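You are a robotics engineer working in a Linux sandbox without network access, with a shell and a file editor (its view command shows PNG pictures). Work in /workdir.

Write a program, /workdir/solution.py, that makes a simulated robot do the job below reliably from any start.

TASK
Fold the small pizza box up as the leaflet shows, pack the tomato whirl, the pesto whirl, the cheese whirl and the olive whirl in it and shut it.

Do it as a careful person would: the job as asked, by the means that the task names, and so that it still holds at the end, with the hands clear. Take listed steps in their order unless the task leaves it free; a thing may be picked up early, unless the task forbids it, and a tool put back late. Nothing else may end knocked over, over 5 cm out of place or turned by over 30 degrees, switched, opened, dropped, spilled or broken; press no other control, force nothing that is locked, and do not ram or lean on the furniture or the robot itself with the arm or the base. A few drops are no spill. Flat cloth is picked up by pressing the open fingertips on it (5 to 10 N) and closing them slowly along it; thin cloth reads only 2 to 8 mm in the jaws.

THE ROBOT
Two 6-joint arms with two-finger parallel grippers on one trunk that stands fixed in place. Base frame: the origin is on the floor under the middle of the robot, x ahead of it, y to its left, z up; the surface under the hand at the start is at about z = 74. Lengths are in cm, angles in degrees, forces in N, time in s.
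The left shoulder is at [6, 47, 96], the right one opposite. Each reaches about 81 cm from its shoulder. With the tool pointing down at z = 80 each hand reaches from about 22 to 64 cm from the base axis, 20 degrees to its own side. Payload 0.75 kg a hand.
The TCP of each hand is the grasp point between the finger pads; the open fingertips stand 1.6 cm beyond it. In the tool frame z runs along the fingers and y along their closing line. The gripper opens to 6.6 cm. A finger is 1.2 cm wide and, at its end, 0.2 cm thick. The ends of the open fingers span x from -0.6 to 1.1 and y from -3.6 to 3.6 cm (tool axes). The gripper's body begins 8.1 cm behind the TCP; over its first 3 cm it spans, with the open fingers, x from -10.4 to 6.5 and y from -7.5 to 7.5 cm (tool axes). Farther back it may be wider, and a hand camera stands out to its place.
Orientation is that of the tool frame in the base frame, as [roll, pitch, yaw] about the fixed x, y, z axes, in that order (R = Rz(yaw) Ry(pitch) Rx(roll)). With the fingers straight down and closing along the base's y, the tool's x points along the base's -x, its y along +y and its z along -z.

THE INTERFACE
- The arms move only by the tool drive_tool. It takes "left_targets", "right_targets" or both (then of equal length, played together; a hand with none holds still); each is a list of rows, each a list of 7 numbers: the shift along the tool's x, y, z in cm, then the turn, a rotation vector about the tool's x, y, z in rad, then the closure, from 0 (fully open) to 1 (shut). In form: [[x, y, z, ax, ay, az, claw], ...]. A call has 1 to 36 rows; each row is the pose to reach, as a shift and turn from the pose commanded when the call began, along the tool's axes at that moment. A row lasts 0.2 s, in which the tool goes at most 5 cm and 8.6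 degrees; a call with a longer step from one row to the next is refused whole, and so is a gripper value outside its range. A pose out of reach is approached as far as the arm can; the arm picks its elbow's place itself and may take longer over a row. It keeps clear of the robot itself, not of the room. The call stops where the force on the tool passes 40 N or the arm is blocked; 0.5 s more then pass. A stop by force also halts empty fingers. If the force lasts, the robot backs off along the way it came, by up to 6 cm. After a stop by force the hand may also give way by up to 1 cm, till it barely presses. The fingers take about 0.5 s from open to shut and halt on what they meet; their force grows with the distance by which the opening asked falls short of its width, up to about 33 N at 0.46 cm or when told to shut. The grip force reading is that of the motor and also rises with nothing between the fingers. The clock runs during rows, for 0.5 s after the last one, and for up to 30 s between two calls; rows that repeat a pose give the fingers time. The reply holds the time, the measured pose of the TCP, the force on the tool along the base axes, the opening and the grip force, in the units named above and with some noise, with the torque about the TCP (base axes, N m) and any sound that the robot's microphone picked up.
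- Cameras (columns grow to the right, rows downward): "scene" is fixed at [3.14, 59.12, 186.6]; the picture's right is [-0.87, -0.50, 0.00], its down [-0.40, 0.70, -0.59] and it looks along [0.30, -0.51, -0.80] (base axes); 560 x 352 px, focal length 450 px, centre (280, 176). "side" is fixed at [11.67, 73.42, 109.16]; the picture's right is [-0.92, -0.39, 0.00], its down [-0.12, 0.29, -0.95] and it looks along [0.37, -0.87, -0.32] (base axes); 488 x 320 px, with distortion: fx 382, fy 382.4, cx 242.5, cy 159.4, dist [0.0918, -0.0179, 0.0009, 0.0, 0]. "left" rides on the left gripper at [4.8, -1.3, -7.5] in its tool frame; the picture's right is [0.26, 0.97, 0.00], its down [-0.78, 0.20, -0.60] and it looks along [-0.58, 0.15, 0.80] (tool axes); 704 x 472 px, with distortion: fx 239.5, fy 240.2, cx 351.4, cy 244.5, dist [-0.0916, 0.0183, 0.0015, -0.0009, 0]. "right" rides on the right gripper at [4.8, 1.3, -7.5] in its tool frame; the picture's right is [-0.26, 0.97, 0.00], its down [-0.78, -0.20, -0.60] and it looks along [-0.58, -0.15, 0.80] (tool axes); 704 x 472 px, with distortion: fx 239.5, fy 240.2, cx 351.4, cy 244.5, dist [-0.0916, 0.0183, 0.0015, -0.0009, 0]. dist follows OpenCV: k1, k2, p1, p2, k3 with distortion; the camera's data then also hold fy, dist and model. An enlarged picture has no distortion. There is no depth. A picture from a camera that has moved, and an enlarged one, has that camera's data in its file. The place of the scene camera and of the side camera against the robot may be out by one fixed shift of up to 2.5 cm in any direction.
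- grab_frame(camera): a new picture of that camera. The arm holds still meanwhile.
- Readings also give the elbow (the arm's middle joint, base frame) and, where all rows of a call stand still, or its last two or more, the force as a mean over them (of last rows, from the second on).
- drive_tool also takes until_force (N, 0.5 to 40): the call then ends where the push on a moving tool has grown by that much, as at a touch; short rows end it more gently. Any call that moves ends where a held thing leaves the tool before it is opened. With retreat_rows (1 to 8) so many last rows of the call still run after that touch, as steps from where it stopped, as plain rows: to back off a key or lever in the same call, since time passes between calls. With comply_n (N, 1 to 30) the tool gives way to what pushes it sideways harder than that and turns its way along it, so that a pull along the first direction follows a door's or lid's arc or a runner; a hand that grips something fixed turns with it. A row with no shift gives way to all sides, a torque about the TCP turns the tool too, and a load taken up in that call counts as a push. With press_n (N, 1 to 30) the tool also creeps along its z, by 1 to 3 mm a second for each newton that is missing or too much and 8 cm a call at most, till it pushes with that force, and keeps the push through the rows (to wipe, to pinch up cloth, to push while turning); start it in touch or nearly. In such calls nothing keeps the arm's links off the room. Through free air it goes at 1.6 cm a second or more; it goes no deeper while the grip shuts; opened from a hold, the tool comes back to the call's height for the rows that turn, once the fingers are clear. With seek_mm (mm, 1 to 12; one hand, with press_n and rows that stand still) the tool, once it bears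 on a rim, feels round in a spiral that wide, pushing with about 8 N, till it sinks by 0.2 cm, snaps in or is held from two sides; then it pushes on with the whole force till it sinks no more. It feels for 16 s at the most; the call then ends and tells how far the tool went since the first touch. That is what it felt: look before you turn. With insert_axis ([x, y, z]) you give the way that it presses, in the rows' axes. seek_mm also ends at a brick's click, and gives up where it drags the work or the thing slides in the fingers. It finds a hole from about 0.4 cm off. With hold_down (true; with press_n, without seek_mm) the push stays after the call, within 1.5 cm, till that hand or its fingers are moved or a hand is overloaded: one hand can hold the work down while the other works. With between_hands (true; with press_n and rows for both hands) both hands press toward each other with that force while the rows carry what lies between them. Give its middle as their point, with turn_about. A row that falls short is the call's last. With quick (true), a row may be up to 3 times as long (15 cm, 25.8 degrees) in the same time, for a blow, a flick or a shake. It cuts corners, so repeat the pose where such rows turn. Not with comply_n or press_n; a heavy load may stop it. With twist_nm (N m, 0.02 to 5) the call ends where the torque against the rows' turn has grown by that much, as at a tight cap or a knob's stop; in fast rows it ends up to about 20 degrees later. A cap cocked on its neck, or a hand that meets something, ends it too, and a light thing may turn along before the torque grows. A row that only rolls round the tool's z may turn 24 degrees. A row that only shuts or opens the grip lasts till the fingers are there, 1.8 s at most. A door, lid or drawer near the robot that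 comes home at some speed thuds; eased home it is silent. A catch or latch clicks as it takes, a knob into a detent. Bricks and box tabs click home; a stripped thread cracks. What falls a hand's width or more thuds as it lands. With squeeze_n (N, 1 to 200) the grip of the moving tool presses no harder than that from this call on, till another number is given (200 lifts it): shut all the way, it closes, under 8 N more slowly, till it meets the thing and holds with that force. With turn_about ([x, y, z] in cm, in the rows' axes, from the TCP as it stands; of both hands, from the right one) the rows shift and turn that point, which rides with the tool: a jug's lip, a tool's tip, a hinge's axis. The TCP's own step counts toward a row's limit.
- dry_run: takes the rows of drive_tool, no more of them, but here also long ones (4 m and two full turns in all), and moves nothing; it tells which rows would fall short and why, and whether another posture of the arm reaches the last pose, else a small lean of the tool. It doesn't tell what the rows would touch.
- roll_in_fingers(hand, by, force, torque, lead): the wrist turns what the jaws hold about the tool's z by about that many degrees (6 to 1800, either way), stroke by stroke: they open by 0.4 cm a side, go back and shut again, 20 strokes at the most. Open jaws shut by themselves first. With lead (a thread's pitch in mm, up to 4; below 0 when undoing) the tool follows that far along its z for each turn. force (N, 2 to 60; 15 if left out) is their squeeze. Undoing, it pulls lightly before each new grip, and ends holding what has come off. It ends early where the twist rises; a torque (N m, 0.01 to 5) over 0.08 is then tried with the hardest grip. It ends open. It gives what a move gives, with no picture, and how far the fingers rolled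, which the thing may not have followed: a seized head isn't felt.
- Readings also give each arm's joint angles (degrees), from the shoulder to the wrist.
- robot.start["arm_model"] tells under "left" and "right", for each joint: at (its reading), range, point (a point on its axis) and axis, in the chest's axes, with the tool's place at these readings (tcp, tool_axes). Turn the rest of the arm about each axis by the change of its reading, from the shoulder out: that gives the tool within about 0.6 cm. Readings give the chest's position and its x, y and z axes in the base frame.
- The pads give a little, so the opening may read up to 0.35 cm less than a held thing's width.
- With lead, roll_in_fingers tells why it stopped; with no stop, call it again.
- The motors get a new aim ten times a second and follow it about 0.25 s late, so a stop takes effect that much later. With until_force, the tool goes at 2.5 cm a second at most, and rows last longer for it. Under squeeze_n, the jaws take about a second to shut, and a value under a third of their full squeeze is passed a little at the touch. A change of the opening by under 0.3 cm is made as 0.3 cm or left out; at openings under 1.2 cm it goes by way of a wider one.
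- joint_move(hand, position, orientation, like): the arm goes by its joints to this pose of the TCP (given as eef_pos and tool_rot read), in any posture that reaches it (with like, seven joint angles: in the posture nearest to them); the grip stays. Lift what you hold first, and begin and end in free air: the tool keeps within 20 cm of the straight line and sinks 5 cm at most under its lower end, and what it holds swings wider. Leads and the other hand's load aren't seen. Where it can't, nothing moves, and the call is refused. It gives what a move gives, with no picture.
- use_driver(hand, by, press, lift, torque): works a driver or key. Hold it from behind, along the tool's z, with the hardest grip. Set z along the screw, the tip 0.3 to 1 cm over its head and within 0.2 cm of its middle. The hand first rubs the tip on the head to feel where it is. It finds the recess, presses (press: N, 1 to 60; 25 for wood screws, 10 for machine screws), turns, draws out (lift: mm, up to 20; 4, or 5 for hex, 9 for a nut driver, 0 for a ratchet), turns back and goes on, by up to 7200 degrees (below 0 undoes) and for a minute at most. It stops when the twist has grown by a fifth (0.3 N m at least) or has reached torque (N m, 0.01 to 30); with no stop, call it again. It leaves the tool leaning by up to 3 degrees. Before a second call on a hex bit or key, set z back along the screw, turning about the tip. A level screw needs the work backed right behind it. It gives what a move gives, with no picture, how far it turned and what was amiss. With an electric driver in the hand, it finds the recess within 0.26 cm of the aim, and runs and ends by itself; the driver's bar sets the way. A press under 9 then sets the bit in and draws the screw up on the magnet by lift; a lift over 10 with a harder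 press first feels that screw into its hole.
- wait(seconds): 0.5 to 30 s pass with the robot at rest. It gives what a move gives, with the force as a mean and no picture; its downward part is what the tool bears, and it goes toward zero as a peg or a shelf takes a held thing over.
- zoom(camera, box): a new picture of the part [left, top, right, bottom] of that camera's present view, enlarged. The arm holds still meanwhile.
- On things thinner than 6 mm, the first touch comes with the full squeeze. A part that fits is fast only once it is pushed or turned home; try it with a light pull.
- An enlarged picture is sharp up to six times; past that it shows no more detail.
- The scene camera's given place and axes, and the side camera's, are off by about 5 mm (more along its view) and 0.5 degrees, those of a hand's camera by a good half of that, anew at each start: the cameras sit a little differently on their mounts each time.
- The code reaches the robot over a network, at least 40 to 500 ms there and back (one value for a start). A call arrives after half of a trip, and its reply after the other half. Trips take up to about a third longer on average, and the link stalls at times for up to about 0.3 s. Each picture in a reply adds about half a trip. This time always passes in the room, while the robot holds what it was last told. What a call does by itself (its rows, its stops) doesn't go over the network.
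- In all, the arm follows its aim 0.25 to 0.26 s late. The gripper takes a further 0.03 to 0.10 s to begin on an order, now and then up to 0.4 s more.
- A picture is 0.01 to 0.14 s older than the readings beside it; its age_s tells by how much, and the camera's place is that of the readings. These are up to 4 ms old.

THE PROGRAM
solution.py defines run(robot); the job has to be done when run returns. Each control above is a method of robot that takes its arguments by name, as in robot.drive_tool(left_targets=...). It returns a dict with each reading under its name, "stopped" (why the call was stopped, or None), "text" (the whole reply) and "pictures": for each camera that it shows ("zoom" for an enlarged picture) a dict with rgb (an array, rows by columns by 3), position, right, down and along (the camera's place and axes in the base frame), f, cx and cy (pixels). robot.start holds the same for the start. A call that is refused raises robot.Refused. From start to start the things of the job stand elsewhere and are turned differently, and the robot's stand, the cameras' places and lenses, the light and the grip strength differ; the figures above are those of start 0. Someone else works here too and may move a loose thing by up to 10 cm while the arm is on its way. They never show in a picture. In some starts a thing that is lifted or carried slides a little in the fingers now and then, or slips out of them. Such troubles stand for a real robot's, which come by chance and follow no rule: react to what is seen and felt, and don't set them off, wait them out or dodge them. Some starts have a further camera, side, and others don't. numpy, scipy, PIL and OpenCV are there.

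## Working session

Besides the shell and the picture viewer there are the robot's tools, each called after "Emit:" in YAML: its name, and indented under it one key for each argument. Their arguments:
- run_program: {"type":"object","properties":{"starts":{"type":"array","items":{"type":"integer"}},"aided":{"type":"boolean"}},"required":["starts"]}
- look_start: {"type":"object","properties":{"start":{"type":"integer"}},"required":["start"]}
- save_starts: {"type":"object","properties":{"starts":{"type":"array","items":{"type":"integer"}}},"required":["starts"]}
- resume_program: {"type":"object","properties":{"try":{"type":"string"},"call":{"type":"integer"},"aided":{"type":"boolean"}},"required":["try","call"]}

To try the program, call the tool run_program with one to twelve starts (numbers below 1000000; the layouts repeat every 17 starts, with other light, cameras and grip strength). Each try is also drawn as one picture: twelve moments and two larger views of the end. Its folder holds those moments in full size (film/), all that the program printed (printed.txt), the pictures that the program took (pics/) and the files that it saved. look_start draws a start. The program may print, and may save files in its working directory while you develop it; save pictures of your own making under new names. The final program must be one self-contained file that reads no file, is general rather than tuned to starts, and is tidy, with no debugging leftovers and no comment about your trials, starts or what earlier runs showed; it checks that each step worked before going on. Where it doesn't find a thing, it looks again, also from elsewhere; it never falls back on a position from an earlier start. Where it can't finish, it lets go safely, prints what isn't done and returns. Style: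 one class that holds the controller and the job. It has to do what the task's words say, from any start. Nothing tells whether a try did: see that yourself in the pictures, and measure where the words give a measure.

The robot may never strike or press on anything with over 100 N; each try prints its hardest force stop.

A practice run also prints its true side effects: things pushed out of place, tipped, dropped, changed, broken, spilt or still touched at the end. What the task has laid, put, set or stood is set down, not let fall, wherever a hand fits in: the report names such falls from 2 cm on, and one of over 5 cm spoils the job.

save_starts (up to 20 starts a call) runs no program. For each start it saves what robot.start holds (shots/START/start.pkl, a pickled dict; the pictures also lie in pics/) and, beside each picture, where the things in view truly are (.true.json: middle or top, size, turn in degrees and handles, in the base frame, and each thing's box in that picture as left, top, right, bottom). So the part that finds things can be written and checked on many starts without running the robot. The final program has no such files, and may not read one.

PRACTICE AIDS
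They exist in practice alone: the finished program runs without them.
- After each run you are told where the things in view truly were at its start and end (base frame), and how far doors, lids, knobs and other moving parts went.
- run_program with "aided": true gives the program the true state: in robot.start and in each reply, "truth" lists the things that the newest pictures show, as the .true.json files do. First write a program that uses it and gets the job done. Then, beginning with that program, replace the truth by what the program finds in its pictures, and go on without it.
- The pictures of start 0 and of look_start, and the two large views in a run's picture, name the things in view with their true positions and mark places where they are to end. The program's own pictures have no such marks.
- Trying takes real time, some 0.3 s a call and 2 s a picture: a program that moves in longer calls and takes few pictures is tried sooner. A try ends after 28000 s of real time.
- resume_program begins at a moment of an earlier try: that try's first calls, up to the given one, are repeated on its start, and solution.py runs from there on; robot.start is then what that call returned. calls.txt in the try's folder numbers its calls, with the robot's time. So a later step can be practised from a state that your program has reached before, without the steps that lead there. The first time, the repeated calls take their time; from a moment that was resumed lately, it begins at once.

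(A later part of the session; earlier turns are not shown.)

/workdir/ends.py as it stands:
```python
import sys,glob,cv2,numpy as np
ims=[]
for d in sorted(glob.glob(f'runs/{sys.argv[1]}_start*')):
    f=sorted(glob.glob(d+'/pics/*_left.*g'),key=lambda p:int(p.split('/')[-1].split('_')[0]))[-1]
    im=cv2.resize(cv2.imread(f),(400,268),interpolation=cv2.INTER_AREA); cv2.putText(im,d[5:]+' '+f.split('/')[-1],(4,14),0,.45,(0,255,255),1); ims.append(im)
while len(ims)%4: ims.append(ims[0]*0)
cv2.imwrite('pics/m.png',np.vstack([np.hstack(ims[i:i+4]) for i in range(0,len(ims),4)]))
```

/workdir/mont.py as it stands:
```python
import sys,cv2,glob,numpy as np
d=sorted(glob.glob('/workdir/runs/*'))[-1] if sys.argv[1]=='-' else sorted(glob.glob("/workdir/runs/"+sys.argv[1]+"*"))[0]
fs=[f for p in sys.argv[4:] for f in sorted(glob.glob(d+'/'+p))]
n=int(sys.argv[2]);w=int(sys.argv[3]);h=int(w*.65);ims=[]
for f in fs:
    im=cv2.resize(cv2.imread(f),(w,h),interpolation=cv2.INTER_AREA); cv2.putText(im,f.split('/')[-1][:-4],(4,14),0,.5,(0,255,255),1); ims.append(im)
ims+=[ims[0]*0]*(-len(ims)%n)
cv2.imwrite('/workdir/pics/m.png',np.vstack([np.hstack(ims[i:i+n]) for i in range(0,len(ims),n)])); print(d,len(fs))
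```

```bash
cd /workdir && cmp solution.py old/sol_115.py && echo same && python3 ends.py 115 && ls runs/115_start303/ && ls runs/115_start303/pics | tail -40 && cat runs/115_start303/printed.txt | tail -30
```

```text
same
calls.txt
film
film.png
pics
printed.txt
solution.py
705_right.json
705_right.png
711_right.json
711_right.png
714_right.json
714_right.png
716_right.json
716_right.png
718_right.json
718_right.png
726_right.json
726_right.png
733_right.json
733_right.png
736_right.json
736_right.png
738_right.json
738_right.png
740_right.json
740_right.png
748_right.json
748_right.png
756_right.json
756_right.png
759_right.json
759_right.png
761_right.json
761_right.png
763_right.json
763_right.png
772_right.json
772_right.png
779_right.json
779_right.png
781_left.json
781_left.png
802_left.json
802_left.png
825_left.json
825_left.png
The box is packed and shut.
```

View /workdir/pics/m.png

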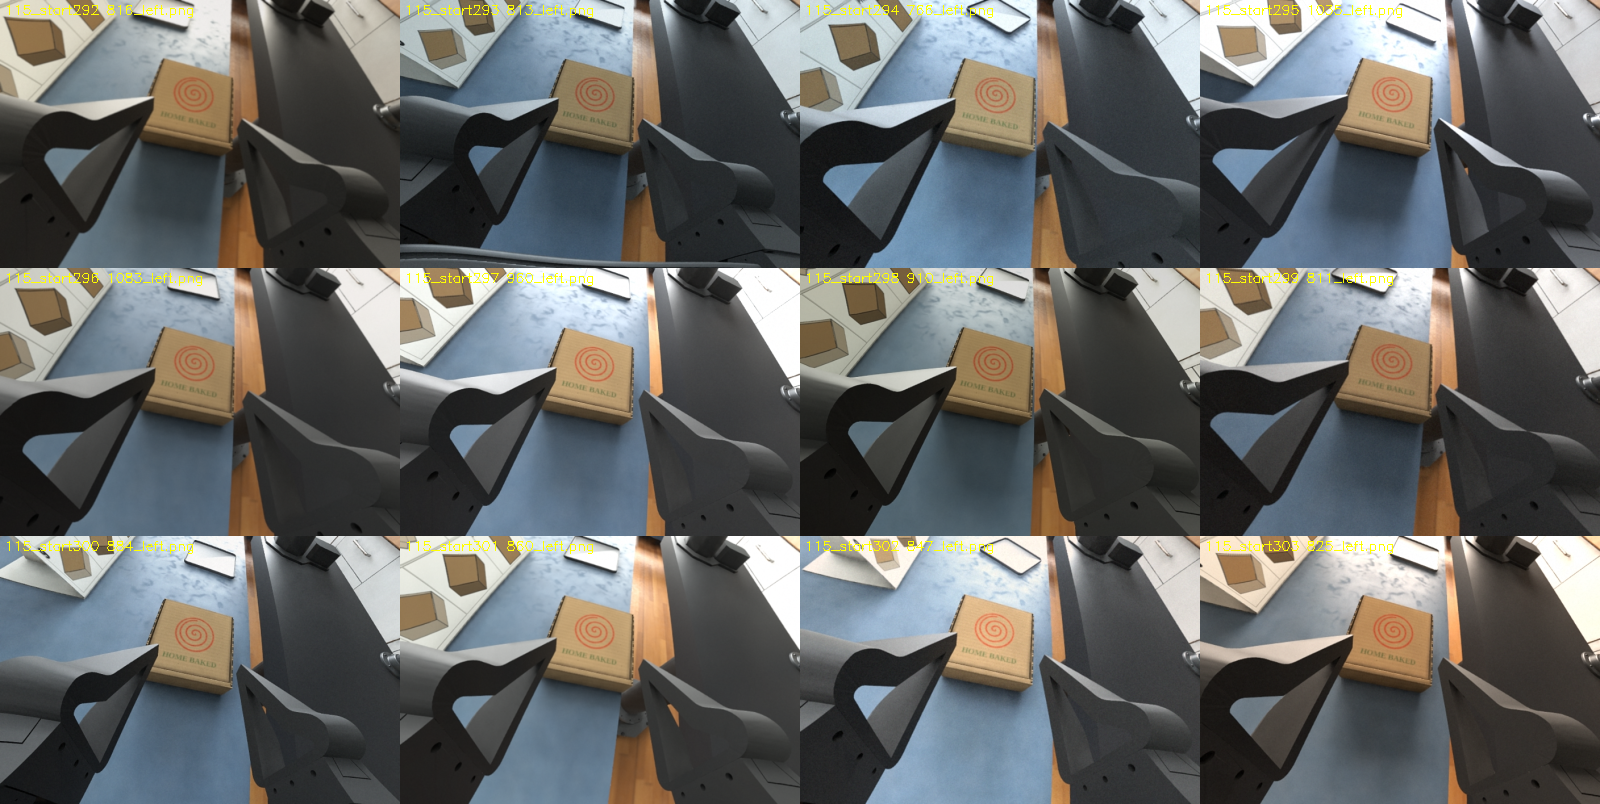

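```bash
cd /workdir && python3 mont.py 115_start303 2 700 '763_right.png' '772_right.png' '779_right.png' '781_left.png'
```

```text
Traceback (most recent call last):
  File "/workdir/mont.py", line 7, in <module>
    ims+=[ims[0]*0]*(-len(ims)%n)
          ~~~^^^
IndexError: list index out of range
```

View /workdir/pics/m.png

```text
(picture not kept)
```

View /workdir/runs/115_start303/pics/772_right.png

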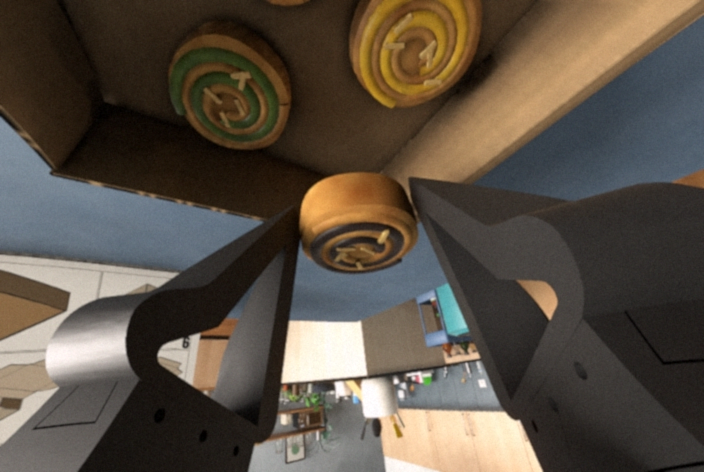

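View /workdir/runs/115_start303/pics/779_right.png

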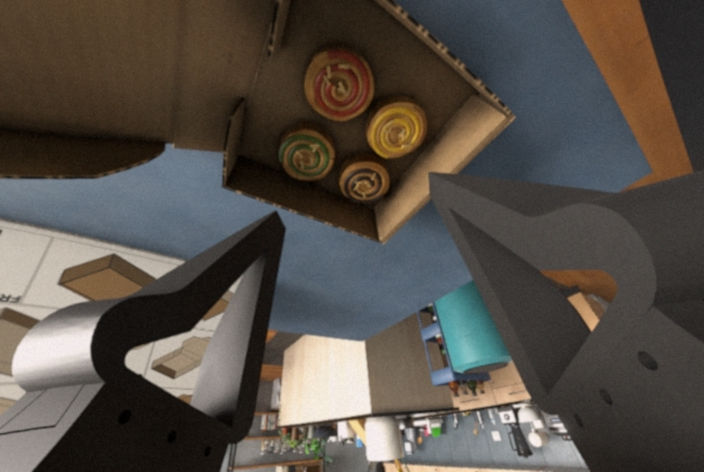

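```bash
cd /workdir && wc solution.py && cat mont.py && sed -n 1,200p solution.py
```

```text
  1809  11637 100086 solution.py
import sys,cv2,glob,numpy as np
d=sorted(glob.glob('/workdir/runs/*'))[-1] if sys.argv[1]=='-' else sorted(glob.glob("/workdir/runs/"+sys.argv[1]+"*"))[0]
fs=[f for p in sys.argv[4:] for f in sorted(glob.glob(d+'/'+p))]
n=int(sys.argv[2]);w=int(sys.argv[3]);h=int(w*.65);ims=[]
for f in fs:
    im=cv2.resize(cv2.imread(f),(w,h),interpolation=cv2.INTER_AREA); cv2.putText(im,f.split('/')[-1][:-4],(4,14),0,.5,(0,255,255),1); ims.append(im)
ims+=[ims[0]*0]*(-len(ims)%n)
cv2.imwrite('/workdir/pics/m.png',np.vstack([np.hstack(ims[i:i+n]) for i in range(0,len(ims),n)])); print(d,len(fs))
"""Fold the small pizza box as its leaflet shows, pack the four whirls in it and shut it.

Lengths are in cm, angles in degrees and forces in N. The box frame has its origin under the
middle of the base, x toward the right side wall, y toward the lid and z up.
"""
import re
from contextlib import suppress
from functools import partial
from types import SimpleNamespace

import cv2
import numpy as np
from scipy.spatial import ConvexHull
from scipy.spatial.transform import Rotation

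HANDS = ("left", "right")
UP = np.array([0.0, 0.0, 1.0])
DOWN = np.diag([-1.0, 1.0, -1.0])

# The gripper and the arm.
OPEN, HAND, REACH = 6.6, 21.6, 58.5
PARKING = {"left": (34, 36, 96), "right": (32, -28, 98)}
LOOKOUTS = {"left": [(36, 14), (44, 24), (32, 28), (44, 6)], "right": [(40, -34), (50, -20), (46, -6), (32, -22)]}
TIP = np.array([0.3, 0.0, 1.6])
FINGER = np.array([[1.56, 1.37, -1.4], [0.99, -0.02, 1.6], [-0.01, -0.03, 1.6], [-1.04, 0.23, -1.4]])
BODY = np.array([[0, 7.5, -8.1], [0, -7.5, -8.1], [6.5, 0, -7], [-10.4, 0, -8.1], [-6, 0, -8.1], [0, 0, -8.1]])
PLATFORM = (18.8, 85.5)
JOINTS = [0, 1, 3, 4, 5, 6]
STICTION = np.array([0.16, 1.08, 0.5, 0.18, 0.28, 0.2])
WEIGHT, WEIGHT_BEHIND = 9.5, 18.4
STIFFNESS = np.array([230.0, 205.0, 300.0, 36.0, 108.0, 36.0])

# The blank: name, parent, a point of the crease, the way out from it, and the right half's outline.
CARD = 0.3
SPINE = [
    ("base", None, (0, 0), (0, 1), [(8.15, -8.65), (8.15, 8.65)]),
    ("front", "base", (0, -8.65), (0, -1), [(8.3, -8.65), (8.3, -13.75)]),
    ("top", "front", (0, -13.75), (0, -1), [(7.9, -13.75), (7.9, -14.5)]),
    ("inner", "top", (0, -14.5), (0, -1),
     [(7.9, -14.5), (7.6, -19.5), (6.2, -19.5), (6.1, -19.8), (2.9, -19.8), (2.8, -19.5)]),
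    ("back", "base", (0, 8.65), (0, 1), [(8.15, 8.65), (8.15, 13.75)]),
    ("lid", "back", (0, 13.75), (0, 1), [(7.7, 13.75), (7.7, 14.35), (7.7, 29.3), (7.7, 30.05)]),
    ("flap", "lid", (0, 30.05), (0, 1), [(7.15, 30.05), (6.05, 34.35)]),
]
PAIRS = [
    ("side", "base", (8.15, 0), (1, 0), [(8.15, -8.33), (13.25, -8.33), (13.25, 8.33), (8.15, 8.33)]),
    ("front ear", "side", (10.8, -8.33), (0, -1),
     [(8.44, -8.33), (13.1, -8.33), (13.1, -12.4), (12.1, -14.35), (8.44, -14.35)]),
    ("back ear", "side", (10.8, 8.33), (0, 1),
     [(8.44, 8.33), (13.1, 8.33), (13.1, 12.15), (12.1, 14.15), (8.44, 14.15)]),
    ("wing", "lid", (7.7, 22), (1, 0),
     [(7.7, 14.35), (8.7, 14.6), (9.6, 15.35), (10.8, 16.8), (12, 19.1), (12, 27.75), (7.7, 29.3)]),
]
SLOT = [(2.65, -8.33), (6.35, -8.33), (6.35, -7.87), (2.65, -7.87)]
SIDES = {"right": 1, "left": -1}

# A fingertip lifts a flat panel only if it lies square to the edge: how far to turn and lean it where it slips.
SKEW = (3.5, 4.5)

# The strip that becomes the front wall, and its shapes: flat, curled, raised, half up, sprung open and rolled in.
STRIP = ("front", "top", "inner")
SHAPES = [dict(zip(STRIP, angles)) for angles in
          ((0, 0, 0), (0, 1, 13), (15, 2, 15), (30, 4, 18), (42, 4, 18), (50, 48, 22), (51, 42, 62), (90, 85, 95))]

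# The shapes of the back wall and the lid: laid back, sprung open, ajar and shut.
LIDS = [dict(back=30, lid=0), dict(back=45, lid=19), dict(back=50, lid=34), dict(back=49, lid=44, flap=62),
        dict(back=50, lid=56, flap=68), dict(back=88, lid=80, flap=95), dict(back=90, lid=92, flap=88)]

# The whirls, the height at which the tray bears them, their places in the box and the way in.
WHIRL_RADIUS, WHIRL_HEIGHT, TRAY = 2.6, 2.2, 0.4
PLACES = [(2.4, 2.6), (-3.3, 2.6), (2.4, -3.3), (-3.3, -3.3)]
ENTRY = -135

# How far from the box's middle a whirl may lie for the wings and the flap to pass it: freely, and with a push.
CLEAR, TIGHT = 4.5, 4.9

# A place is free if no whirl lies nearer to it than this.
APART = 4.5

# How far below a whirl's top the fingertips take it: as a rule, and where they have to stay above the tray's rim.
GRIP, SHALLOW_GRIP = 1.6, 1.1

# What is estimated: each arm's joint offsets, the box's place and turn, and the angle of each crease.
OFFSETS = {"left": slice(0, 6), "right": slice(6, 12)}
PLACE, TURN, FOLDS = slice(12, 15), slice(15, 18), slice(18, 33)


class PizzaBoxJob:
    def __init__(self, robot):
        self.robot = robot
        self.reading = robot.start
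        self.table, self.loose, self.limit, self.clicks, self.dropped = None, None, 60.5, 0, False
        self.missed, self.filled = [], set()
        self.random = np.random.default_rng(0)
        self.state = np.zeros(FOLDS.stop)
        self.state[PLACE], self.state[TURN] = (40, 10, 74), (0, 0, 180)
        self.spread = np.diag(np.r_[[1.5, 1.5, 1.5, 2.5, 3, 3.5] * 2, 30, 30, 0.3, 0.1, 0.1, 90, [0.2] * 15] ** 2)
        self.build_blank()
        self.arms = {hand: self.build_arm(hand) for hand in HANDS}
        for hand in HANDS:
            self.resume(hand)

    # ------------------------------------------------------------------ geometry

    @staticmethod
    def rot(axis, degrees=1.0):
        return cv2.Rodrigues(np.radians(np.asarray(axis, float) * degrees))[0]

    @staticmethod
    def rotvec(matrix):
        return Rotation.from_matrix(matrix).as_rotvec(degrees=True)

    @staticmethod
    def unit(vector):
        return vector / (np.linalg.norm(vector, axis=-1, keepdims=True) + 1e-9)

    @staticmethod
    def wrap(degrees):
        return (degrees + 180) % 360 - 180

    def pointing(self, yaw, lean=0.0, toward=0.0):
        """Fingers down and turned by yaw, then leant so that the tips point toward an azimuth."""
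        return self.rot(self.rot(UP, toward) @ [0, -1, 0], lean) @ self.rot(UP, yaw) @ DOWN

    # ------------------------------------------------------------------ the arms

    def build_arm(self, hand):
        model = self.reading["arm_model"][hand]
        chest, axes = np.array(self.reading["chest position"]), np.array(self.reading["chest axes"])
        return SimpleNamespace(
            zero=np.array(model["at"])[JOINTS],
            limits=np.array(model["range"])[JOINTS].T,
            points=np.array(model["point"])[JOINTS] @ axes + chest,
            axes=self.unit(np.array(model["axis"])[JOINTS] @ axes),
            tcp=np.array(model["tcp"]) @ axes + chest,
            frame=Rotation.from_matrix((np.array(model["tool_axes"]) @ axes).T).as_matrix(),
            gap=OPEN, mount=np.zeros(6), trust=0, cast=None, held=None)

    def joints(self, hand):
        return np.array(self.reading[hand + "_joint angles"], float)[JOINTS]

    def forward(self, hand, joints):
        """The fingertips' middle, the tool's axes, and each joint's point and axis."""
        arm = self.arms[hand]
        turn, shift, points, axes = np.eye(3), np.zeros(3), [], []
        for point, axis, angle in zip(arm.points, arm.axes, joints - arm.zero):
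            points.append(turn @ point + shift)
            axes.append(turn @ axis)
            turn = turn @ self.rot(axis, angle)
            shift = points[-1] - turn @ point
        frame = turn @ arm.frame
        return turn @ arm.tcp + shift + frame @ TIP, frame, np.array(points), np.array(axes)

    def eased(self, hand, tip, frame):
        """The tool's axes, leant about the fingertips as far as it takes to keep the wrist in reach."""
        line = tip - self.arms[hand].points[1]
        length = np.linalg.norm(line)
        most = np.arccos(np.clip((length ** 2 + HAND ** 2 - REACH ** 2) / (2 * length * HAND), -1, 1))
        lean = np.degrees(np.arccos(frame[:, 2] @ line / length) - most)
        return self.rot(self.unit(np.cross(frame[:, 2], line)), max(lean, 0)) @ frame

    def inverse(self, hand, tip, frame, seed, margin=0.0):
        """The joint readings at which the hand truly has this pose, and by how much they miss it."""
        low, high = self.arms[hand].limits
        offsets, joints, frame = self.state[OFFSETS[hand]], np.array(seed, float), self.eased(hand, tip, frame)
        for _ in range(40):
            at, axes_now, points, axes = self.forward(hand, joints + offsets)
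            error = np.r_[tip - at, 0.35 * self.rotvec(frame @ axes_now.T)]
            if np.abs(error).max() < 2e-3:
                break
            slope = np.c_[np.radians(np.cross(axes, at - points)), 0.35 * axes].T
            step = slope.T @ np.linalg.solve(slope @ slope.T + 1e-4 * np.eye(6), error)
            joints = np.clip(joints + step * min(1, 17 / np.abs(step).max()), low + margin, high - margin)
        return joints, np.linalg.norm(error)

    def posture(self, hand, goal):
        """Joint angles for a pose, found afresh, and by how much they miss it."""
        arm = self.arms[hand]
        seed = np.array([0.0, 20, 70, 0, 85, 0])
        bearing = [np.degrees(np.arctan2(*(point - arm.points[0])[1::-1]))
                   for point in (self.forward(hand, seed)[0], goal.tip - HAND * goal.frame[:, 2])]
        seed[0] = np.sign(arm.axes[0, 2]) * self.wrap(bearing[1] - bearing[0])
        found = [self.inverse(hand, goal.tip, goal.frame, seed + [0, 0, 0, 0, 0, roll], 3) for roll in (0, 110, -110)]
        return min(found, key=lambda posture: round(posture[1], 1))

    def strain(self, hand, goals):
        """How awkward a path is: the worst miss, and else how near the wrist comes to the end of its roll."""
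        joints, worst = self.posture(hand, goals[0])[0], 0
        for goal in goals:
            joints, miss = self.inverse(hand, goal.tip, goal.frame, joints, 3)
            worst = max(worst, 100 * miss + abs(joints[5]))
        return worst

    def pose(self, hand):
        """Where the fingertips' middle and the tool's axes truly are."""
        return self.forward(hand, self.joints(hand) + self.state[OFFSETS[hand]])[:2]

    def opening(self, hand):
        return self.reading[hand + "_opening"]
```

Emit:
run_program:
  starts: [304,305,306,307,308,309,310,311,312,313,314,315]
  aided: false

```text
start 304: the program ran to its end; ended at 1581 s after 743 calls; force stops 5, the hardest at 40 N; side effects: none; picture: runs/116_start304/film.png
truly, at the start (base frame, cm): small pizza box middle [31.0, 19.3, 74.1], turned -108.0 degrees; tomato whirl middle [56.8, -17.4, 75.5], turned -50.0 degrees; small pizza box inside top [31.1, 19.2, 74.3], turned -108.0 degrees; pesto whirl middle [62.4, -23.9, 75.5], turned 20.0 degrees; cheese whirl middle [63.4, -11.8, 75.5], turned 90.0 degrees; olive whirl middle [68.9, -18.4, 75.5], turned 160.0 degrees; small pizza box right side middle [27.7, 9.1, 74.1], turned to -0.0 degrees (shut 90.0, open 0.0); small pizza box back wall middle [41.7, 15.8, 74.1], turned to -0.0 degrees (shut 90.0, open 0.0); small pizza box right back ear middle [38.3, 5.7, 74.1], turned to 0.0 degrees (shut 90.0, open 0.0); small pizza box front wall middle [20.3, 22.7, 74.1], turned to -0.0 degrees (shut 90.0, open 0.0); small pizza box right front ear middle [17.0, 12.6, 74.1], turned to -0.0 degrees (shut 90.0, open 0.0); small pizza box left side middle [34.3, 29.5, 74.1], turned to -0.0 degrees (shut 90.0, open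 0.0); small pizza box left back ear middle [44.9, 26.0, 74.1], turned to 0.0 degrees (shut 90.0, open 0.0); small pizza box wall top middle [17.5, 23.6, 74.1], turned to -0.0 degrees (shut 90.0, open 0.0); small pizza box lid middle [51.9, 12.6, 74.1], turned to 0.0 degrees (shut 90.0, open 0.0); small pizza box right lid wing middle [49.2, 3.2, 74.1], turned to 0.0 degrees (shut 90.0, open 0.0)
truly, at the end (base frame, cm): small pizza box middle [35.2, 6.7, 74.1], turned -179.0 degrees; tomato whirl middle [33.0, 4.2, 75.4], turned -34.0 degrees; small pizza box inside top [35.2, 6.5, 74.3], turned -179.0 degrees; pesto whirl middle [38.8, 4.4, 75.4], turned 14.0 degrees; cheese whirl middle [33.1, 10.0, 75.4], turned 95.0 degrees; olive whirl middle [38.7, 10.4, 75.4], turned 170.0 degrees; small pizza box wall top middle [35.1, 15.0, 79.3], turned to 85.0 degrees (shut 90.0, open 0.0); small pizza box front wall middle [35.1, 15.4, 76.7], turned to 89.5 degrees (shut 90.0, open 0.0); small pizza box inner wall middle [35.1, 14.7, 76.8], turned to 94.2 degrees (shut 90.0, open 0.0); small pizza box right front ear middle [29.9, 15.0, 76.7], turned to 89.6 degrees (shut 90.0, open 0.0); small pizza box left front ear middle [40.3, 15.1, 76.7], turned to 89.6 degrees (shut 90.0, open 0.0); small pizza box lid flap middle [35.1, 14.2, 76.6], turned to 85.9 degrees (shut 90.0, open 0.0); small pizza box back wall middle [35.3, -2.1, 76.7], turned to 88.1 degrees (shut 90.0, open 0.0); small pizza box right back ear middle [30.0, -1.5, 76.7], turned to 93.4 degrees (shut 90.0, open 0.0); small pizza box lid middle [35.2, 6.0, 79.0], turned to 93.9 degrees (shut 90.0, open 0.0); small pizza box left back ear middle [40.6, -1.4, 76.7], turned to 93.7 degrees (shut 90.0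, open 0.0)
truly, parts that move: small pizza box right side turns from 90 (shut) to 0 (open) degrees: -0 at the start, -0 to 135.2 on the way, 89.7 at the end; small pizza box back wall turns from 90 (shut) to 0 (open) degrees: -0 at the start, -0.7 to 90.6 on the way, 88.1 at the end; small pizza box right back ear turns from 90 (shut) to 0 (open) degrees: 0 at the start, -3.2 to 172 on the way, 93.4 at the end; small pizza box front wall turns from 90 (shut) to 0 (open) degrees: -0 at the start, -0.1 to 90.5 on the way, 89.5 at the end; small pizza box right front ear turns from 90 (shut) to 0 (open) degrees: -0 at the start, -3.2 to 148.4 on the way, 89.6 at the end; small pizza box left side turns from 90 (shut) to 0 (open) degrees: -0 at the start, -0 to 136.6 on the way, 89.7 at the end; small pizza box left back ear turns from 90 (shut) to 0 (open) degrees: 0 at the start, -3.9 to 172 on the way, 93.7 at the end; small pizza box wall top turns from 90 (shut) to 0 (open) degrees: -0 at the start, -0.1 to 97.9 on the way, 85 at the end
The box is packed and shut.

start 305: the program ran to its end; ended at 1361 s after 731 calls; force stops 1, the hardest at 40 N; side effects: none; picture: runs/116_start305/film.png
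truly, at the start (base frame, cm): small pizza box middle [35.6, 9.7, 74.1], turned 173.0 degrees; tomato whirl middle [31.8, -39.0, 75.5], turned -69.0 degrees; small pizza box inside top [35.6, 9.5, 74.3], turned 173.0 degrees; pesto whirl middle [34.8, -47.0, 75.5], turned 1.0 degrees; cheese whirl middle [39.8, -35.9, 75.5], turned 71.0 degrees; olive whirl middle [42.9, -44.0, 75.5], turned 141.0 degrees; small pizza box back wall middle [34.2, -1.5, 74.1], turned to -0.0 degrees (shut 90.0, open 0.0); small pizza box right back ear middle [23.6, -0.1, 74.1], turned to 0.0 degrees (shut 90.0, open 0.0); small pizza box right lid wing middle [23.2, -11.2, 74.1], turned to 0.0 degrees (shut 90.0, open 0.0); small pizza box lid middle [32.8, -12.1, 74.1], turned to 0.0 degrees (shut 90.0, open 0.0); small pizza box right side middle [24.9, 11.0, 74.1], turned to -0.0 degrees (shut 90.0, open 0.0); small pizza box left back ear middle [44.8, -2.8, 74.1], turned to 0.0 degrees (shut 90.0, open 0.0); small pizza box left lid wing middle [42.4, -13.6, 74.1], turned to 0.0 degrees (shut 90.0, open 0.0); small pizza box lid flap middle [31.6, -22.2, 74.1], turned to 0.0 degrees (shut 90.0, open 0.0); small pizza box left side middle [46.2, 8.3, 74.1], turned to -0.0 degrees (shut 90.0, open 0.0); small baking tray middle [37.3, -41.5, 74.5], turned -69.0 degrees
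truly, at the end (base frame, cm): small pizza box middle [34.7, 6.1, 74.1], turned 180.0 degrees; tomato whirl middle [32.6, 3.3, 75.4], turned -73.0 degrees; small pizza box inside top [34.7, 5.9, 74.3], turned 180.0 degrees; pesto whirl middle [38.6, 3.3, 75.4], turned -3.0 degrees; cheese whirl middle [32.4, 9.4, 75.4], turned 72.0 degrees; olive whirl middle [38.9, 10.1, 75.4], turned 137.0 degrees; small pizza box wall top middle [34.7, 14.4, 79.3], turned to 86.3 degrees (shut 90.0, open 0.0); small baking tray middle [37.1, -41.4, 74.5], turned -70.0 degrees; small pizza box front wall middle [34.7, 14.8, 76.7], turned to 89.4 degrees (shut 90.0, open 0.0); small pizza box inner wall middle [34.7, 14.0, 76.8], turned to 92.8 degrees (shut 90.0, open 0.0); small pizza box right front ear middle [29.5, 14.4, 76.7], turned to 89.6 degrees (shut 90.0, open 0.0); small pizza box left front ear middle [40.0, 14.4, 76.7], turned to 89.6 degrees (shut 90.0, open 0.0); small pizza box lid flap middle [34.7, 13.6, 76.5], turned to 86.0 degrees (shut 90.0, open 0.0); small pizza box back wall middle [34.7, -2.7, 76.7], turned to 88.5 degrees (shut 90.0, open 0.0); small pizza box right back ear middle [29.4, -2.2, 76.7], turned to 90.7 degrees (shut 90.0, open 0.0); small pizza box left back ear middle [40.0, -2.2, 76.7], turned to 90.7 degrees (shut 90.0, open 0.0)
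truly, parts that move: small pizza box back wall turns from 90 (shut) to 0 (open) degrees: -0 at the start, -0.6 to 90.5 on the way, 88.5 at the end; small pizza box right back ear turns from 90 (shut) to 0 (open) degrees: 0 at the start, -7.5 to 172 on the way, 90.7 at the end; small pizza box right lid wing turns from 90 (shut) to 0 (open) degrees: 0 at the start, 0 to 172 on the way, 89.8 at the end; small pizza box lid turns from 90 (shut) to 0 (open) degrees: 0 at the start, -0.2 to 94 on the way, 93.9 at the end; small pizza box right side turns from 90 (shut) to 0 (open) degrees: -0 at the start, -0 to 138.7 on the way, 89.6 at the end; small pizza box left back ear turns from 90 (shut) to 0 (open) degrees: 0 at the start, -11.5 to 172 on the way, 90.7 at the end; small pizza box left lid wing turns from 90 (shut) to 0 (open) degrees: 0 at the start, 0 to 172 on the way, 88.9 at the end; small pizza box lid flap turns from 90 (shut) to 0 (open) degrees: 0 at the start, 0 to 121.5 on the way, 86 at the end
The box is packed and shut.

start 306: the program ran to its end; ended at 1704 s after 882 calls; force stops 2, the hardest at 40 N; side effects: none; picture: runs/116_start306/film.png
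truly, at the start (base frame, cm): small pizza box middle [33.2, 11.5, 74.1], turned -151.0 degrees; tomato whirl middle [46.4, -33.0, 75.5], turned -70.0 degrees; small pizza box inside top [33.3, 11.3, 74.3], turned -151.0 degrees; pesto whirl middle [49.4, -41.1, 75.5], turned 0.0 degrees; cheese whirl middle [54.5, -30.1, 75.5], turned 70.0 degrees; olive whirl middle [57.4, -38.1, 75.5], turned 140.0 degrees; small pizza box back wall middle [38.7, 1.7, 74.1], turned to -0.0 degrees (shut 90.0, open 0.0); small pizza box right back ear middle [29.3, -3.5, 74.1], turned to 0.0 degrees (shut 90.0, open 0.0); small pizza box lid middle [43.9, -7.6, 74.1], turned to 0.0 degrees (shut 90.0, open 0.0); small pizza box right side middle [23.8, 6.3, 74.1], turned to -0.0 degrees (shut 90.0, open 0.0); small pizza box right lid wing middle [35.6, -12.7, 74.1], turned to 0.0 degrees (shut 90.0, open 0.0); small pizza box left back ear middle [48.0, 7.0, 74.1], turned to 0.0 degrees (shut 90.0, open 0.0); small pizza box left lid wing middle [52.5, -3.2, 74.1], turned to 0.0 degrees (shut 90.0, open 0.0); small pizza box left side middle [42.5, 16.7, 74.1], turned to -0.0 degrees (shut 90.0, open 0.0); small baking tray middle [51.9, -35.6, 74.5], turned -70.0 degrees; small pizza box lid flap middle [48.9, -16.6, 74.1], turned to 0.0 degrees (shut 90.0, open 0.0)
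truly, at the end (base frame, cm): small pizza box middle [34.7, 6.4, 74.1], turned -179.0 degrees; tomato whirl middle [32.6, 3.8, 75.4], turned -75.0 degrees; small pizza box inside top [34.7, 6.3, 74.3], turned -179.0 degrees; pesto whirl middle [38.4, 3.7, 75.4], turned 4.0 degrees; cheese whirl middle [32.3, 9.6, 75.4], turned 68.0 degrees; olive whirl middle [39.1, 10.6, 75.4], turned 145.0 degrees; small pizza box wall top middle [34.6, 14.8, 79.3], turned to 84.7 degrees (shut 90.0, open 0.0); small pizza box front wall middle [34.6, 15.1, 76.7], turned to 89.5 degrees (shut 90.0, open 0.0); small pizza box inner wall middle [34.6, 14.4, 76.8], turned to 94.5 degrees (shut 90.0, open 0.0); small pizza box right front ear middle [29.4, 14.7, 76.7], turned to 89.6 degrees (shut 90.0, open 0.0); small pizza box left front ear middle [39.9, 14.8, 76.7], turned to 89.6 degrees (shut 90.0, open 0.0); small pizza box lid flap middle [34.6, 14.0, 76.5], turned to 86.0 degrees (shut 90.0, open 0.0); small baking tray middle [51.9, -35.6, 74.5], turned -70.0 degrees; small pizza box back wall middle [34.8, -2.3, 76.7], turned to 88.4 degrees (shut 90.0, open 0.0); small pizza box right back ear middle [29.5, -1.9, 76.7], turned to 90.3 degrees (shut 90.0, open 0.0); small pizza box left back ear middle [40.1, -1.8, 76.7], turned to 90.3 degrees (shut 90.0, open 0.0)
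truly, parts that move: small pizza box back wall turns from 90 (shut) to 0 (open) degrees: -0 at the start, -0.7 to 90.6 on the way, 88.4 at the end; small pizza box right back ear turns from 90 (shut) to 0 (open) degrees: 0 at the start, -8.6 to 172 on the way, 90.3 at the end; small pizza box lid turns from 90 (shut) to 0 (open) degrees: 0 at the start, -1.2 to 93.9 on the way, 93.9 at the end; small pizza box right side turns from 90 (shut) to 0 (open) degrees: -0 at the start, -0 to 139.3 on the way, 89.6 at the end; small pizza box right lid wing turns from 90 (shut) to 0 (open) degrees: 0 at the start, 0 to 169 on the way, 88.3 at the end; small pizza box left back ear turns from 90 (shut) to 0 (open) degrees: 0 at the start, -11 to 172 on the way, 90.3 at the end; small pizza box left lid wing turns from 90 (shut) to 0 (open) degrees: 0 at the start, 0 to 172 on the way, 94 at the end; small pizza box left side turns from 90 (shut) to 0 (open) degrees: -0 at the start, -0 to 140.4 on the way, 89.6 at the end
The box is packed and shut.

start 307: the program ran to its end; ended at 1582 s after 878 calls; force stops 3, the hardest at 40 N; side effects: none; picture: runs/116_start307/film.png
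truly, at the start (base frame, cm): small pizza box middle [41.1, 13.0, 74.1], turned 175.0 degrees; tomato whirl middle [48.4, -27.9, 75.5], turned -99.0 degrees; small pizza box inside top [41.0, 12.9, 74.3], turned 175.0 degrees; pesto whirl middle [47.1, -36.4, 75.5], turned -29.0 degrees; cheese whirl middle [56.9, -29.2, 75.5], turned 41.0 degrees; olive whirl middle [55.6, -37.7, 75.5], turned 111.0 degrees; small pizza box right back ear middle [29.5, 2.7, 74.1], turned to 0.0 degrees (shut 90.0, open 0.0); small pizza box right lid wing middle [29.6, -8.4, 74.1], turned to 0.0 degrees (shut 90.0, open 0.0); small pizza box back wall middle [40.2, 1.9, 74.1], turned to -0.0 degrees (shut 90.0, open 0.0); small pizza box lid middle [39.3, -8.8, 74.1], turned to 0.0 degrees (shut 90.0, open 0.0); small pizza box right side middle [30.4, 13.9, 74.1], turned to -0.0 degrees (shut 90.0, open 0.0); small baking tray middle [52.0, -32.8, 74.5], turned -99.0 degrees; small pizza box lid flap middle [38.5, -19.0, 74.1], turned to 0.0 degrees (shut 90.0, open 0.0); small pizza box left back ear middle [50.8, 1.1, 74.1], turned to 0.0 degrees (shut 90.0, open 0.0); small pizza box left lid wing middle [49.0, -9.9, 74.1], turned to 0.0 degrees (shut 90.0, open 0.0); small pizza box right front ear middle [31.3, 25.1, 74.1], turned to -0.0 degrees (shut 90.0, open 0.0)
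truly, at the end (base frame, cm): small pizza box middle [37.3, 9.6, 74.1], turned 180.0 degrees; tomato whirl middle [34.9, 7.3, 75.4], turned -90.0 degrees; small pizza box inside top [37.3, 9.4, 74.3], turned 180.0 degrees; pesto whirl middle [41.0, 7.1, 75.4], turned -15.0 degrees; cheese whirl middle [35.3, 12.8, 75.4], turned 58.0 degrees; olive whirl middle [41.4, 13.5, 75.4], turned 130.0 degrees; small pizza box wall top middle [37.3, 18.0, 79.3], turned to 84.3 degrees (shut 90.0, open 0.0); small pizza box front wall middle [37.3, 18.3, 76.7], turned to 89.5 degrees (shut 90.0, open 0.0); small pizza box right front ear middle [32.1, 18.0, 76.7], turned to 89.6 degrees (shut 90.0, open 0.0); small pizza box inner wall middle [37.3, 17.6, 76.8], turned to 94.8 degrees (shut 90.0, open 0.0); small pizza box lid flap middle [37.3, 17.1, 76.5], turned to 85.1 degrees (shut 90.0, open 0.0); small pizza box left front ear middle [42.5, 17.9, 76.7], turned to 89.6 degrees (shut 90.0, open 0.0); small pizza box lid middle [37.3, 8.9, 78.9], turned to 94.6 degrees (shut 90.0, open 0.0); small baking tray middle [52.0, -32.9, 74.5], turned -99.0 degrees; small pizza box right side middle [29.1, 9.7, 76.7], turned to 89.7 degrees (shut 90.0, open 0.0); small pizza box right lid wing middle [29.5, 9.2, 76.9], turned to 88.9 degrees (shut 90.0, open 0.0)
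truly, parts that move: small pizza box right back ear turns from 90 (shut) to 0 (open) degrees: 0 at the start, -7.7 to 172 on the way, 89.8 at the end; small pizza box right lid wing turns from 90 (shut) to 0 (open) degrees: 0 at the start, 0 to 167.1 on the way, 88.9 at the end; small pizza box back wall turns from 90 (shut) to 0 (open) degrees: -0 at the start, -0.9 to 90.6 on the way, 87.7 at the end; small pizza box lid turns from 90 (shut) to 0 (open) degrees: 0 at the start, -0.2 to 94.6 on the way, 94.6 at the end; small pizza box right side turns from 90 (shut) to 0 (open) degrees: -0 at the start, -0 to 138.3 on the way, 89.7 at the end; small pizza box lid flap turns from 90 (shut) to 0 (open) degrees: 0 at the start, 0 to 122.2 on the way, 85.1 at the end; small pizza box left back ear turns from 90 (shut) to 0 (open) degrees: 0 at the start, -9.6 to 172 on the way, 89.8 at the end; small pizza box left lid wing turns from 90 (shut) to 0 (open) degrees: 0 at the start, 0 to 172 on the way, 89.7 at the end
The box is packed and shut.

start 308: the program ran to its end; ended at 1658 s after 889 calls; force stops 1, the hardest at 40 N; side effects: none; picture: runs/116_start308/film.png
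truly, at the start (base frame, cm): small pizza box middle [53.0, 21.6, 74.1], turned 158.0 degrees; tomato whirl middle [44.3, -30.4, 75.5], turned -121.0 degrees; small pizza box inside top [52.9, 21.5, 74.3], turned 158.0 degrees; pesto whirl middle [39.8, -37.8, 75.5], turned -51.0 degrees; cheese whirl middle [51.6, -34.8, 75.5], turned 19.0 degrees; olive whirl middle [47.2, -42.2, 75.5], turned 89.0 degrees; small pizza box right lid wing middle [35.5, 4.8, 74.1], turned to 0.0 degrees (shut 90.0, open 0.0); small pizza box lid flap middle [40.7, -8.1, 74.1], turned to 0.0 degrees (shut 90.0, open 0.0); small pizza box lid middle [44.6, 1.4, 74.1], turned to 0.0 degrees (shut 90.0, open 0.0); small pizza box right back ear middle [38.8, 15.4, 74.1], turned to 0.0 degrees (shut 90.0, open 0.0); small pizza box back wall middle [48.7, 11.3, 74.1], turned to -0.0 degrees (shut 90.0, open 0.0); small pizza box left lid wing middle [53.4, -2.6, 74.1], turned to 0.0 degrees (shut 90.0, open 0.0); small baking tray middle [45.7, -36.3, 74.5], turned -121.0 degrees; small pizza box right side middle [43.1, 25.7, 74.1], turned to -0.0 degrees (shut 90.0, open 0.0); small pizza box left back ear middle [58.6, 7.2, 74.1], turned to 0.0 degrees (shut 90.0, open 0.0); small pizza box left side middle [62.9, 17.5, 74.1], turned to -0.0 degrees (shut 90.0, open 0.0)
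truly, at the end (base frame, cm): small pizza box middle [38.6, 7.0, 74.1], turned -178.0 degrees; tomato whirl middle [35.9, 4.9, 75.4], turned -78.0 degrees; small pizza box inside top [38.6, 6.8, 74.3], turned -178.0 degrees; pesto whirl middle [42.4, 4.8, 75.4], turned -49.0 degrees; cheese whirl middle [36.2, 10.6, 75.4], turned 21.0 degrees; olive whirl middle [42.4, 11.0, 75.4], turned 85.0 degrees; small pizza box wall top middle [38.3, 15.3, 79.3], turned to 85.4 degrees (shut 90.0, open 0.0); small pizza box front wall middle [38.3, 15.7, 76.7], turned to 89.5 degrees (shut 90.0, open 0.0); small pizza box right front ear middle [33.1, 15.1, 76.7], turned to 89.6 degrees (shut 90.0, open 0.0); small baking tray middle [45.8, -36.3, 74.5], turned -121.0 degrees; small pizza box inner wall middle [38.3, 14.9, 76.8], turned to 93.8 degrees (shut 90.0, open 0.0); small pizza box lid flap middle [38.3, 14.5, 76.5], turned to 86.0 degrees (shut 90.0, open 0.0); small pizza box left front ear middle [43.5, 15.5, 76.7], turned to 89.6 degrees (shut 90.0, open 0.0); small pizza box right back ear middle [33.6, -1.5, 76.7], turned to 90.4 degrees (shut 90.0, open 0.0); small pizza box lid middle [38.6, 6.3, 78.9], turned to 93.9 degrees (shut 90.0, open 0.0); small pizza box back wall middle [38.9, -1.8, 76.7], turned to 88.3 degrees (shut 90.0, open 0.0)
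truly, parts that move: small pizza box right lid wing turns from 90 (shut) to 0 (open) degrees: 0 at the start, 0 to 171.9 on the way, 89.7 at the end; small pizza box lid flap turns from 90 (shut) to 0 (open) degrees: 0 at the start, 0 to 121.5 on the way, 86 at the end; small pizza box lid turns from 90 (shut) to 0 (open) degrees: 0 at the start, -0.1 to 93.9 on the way, 93.9 at the end; small pizza box right back ear turns from 90 (shut) to 0 (open) degrees: 0 at the start, -6.1 to 172 on the way, 90.4 at the end; small pizza box back wall turns from 90 (shut) to 0 (open) degrees: -0 at the start, -0.6 to 90.6 on the way, 88.3 at the end; small pizza box left lid wing turns from 90 (shut) to 0 (open) degrees: 0 at the start, 0 to 172 on the way, 89.6 at the end; small pizza box right side turns from 90 (shut) to 0 (open) degrees: -0 at the start, -0 to 137.6 on the way, 89.6 at the end; small pizza box left back ear turns from 90 (shut) to 0 (open) degrees: 0 at the start, -15.8 to 172 on the way, 90.4 at the end
The box is packed and shut.

start 309: the program ran to its end; ended at 1466 s after 763 calls; force stops 2, the hardest at 40 N; side effects: none; picture: runs/116_start309/film.png
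truly, at the start (base frame, cm): small pizza box middle [38.6, 13.1, 74.1], turned -157.0 degrees; tomato whirl middle [44.8, -29.1, 75.5], turned -89.0 degrees; small pizza box inside top [38.6, 12.9, 74.3], turned -157.0 degrees; pesto whirl middle [44.9, -37.7, 75.5], turned -19.0 degrees; cheese whirl middle [53.4, -29.0, 75.5], turned 51.0 degrees; olive whirl middle [53.5, -37.6, 75.5], turned 121.0 degrees; green collar middle [41.0, -82.0, 75.1], turned 0.0 degrees; small pizza box right back ear middle [33.0, -1.4, 74.1], turned to 0.0 degrees (shut 90.0, open 0.0); small pizza box back wall middle [42.9, 2.7, 74.1], turned to -0.0 degrees (shut 90.0, open 0.0); small pizza box right side middle [28.7, 8.9, 74.1], turned to 0.0 degrees (shut 90.0, open 0.0); teat middle [44.0, -92.0, 76.1], turned -90.0 degrees; small pizza box right lid wing middle [38.2, -11.2, 74.1], turned to 0.0 degrees (shut 90.0, open 0.0); small pizza box lid middle [47.0, -7.1, 74.1], turned to 0.0 degrees (shut 90.0, open 0.0); small pizza box left back ear middle [52.7, 6.9, 74.1], turned to 0.0 degrees (shut 90.0, open 0.0); small pizza box left side middle [48.4, 17.2, 74.1], turned to -0.0 degrees (shut 90.0, open 0.0); small pizza box right front ear middle [24.3, 19.3, 74.1], turned to -0.0 degrees (shut 90.0, open 0.0)
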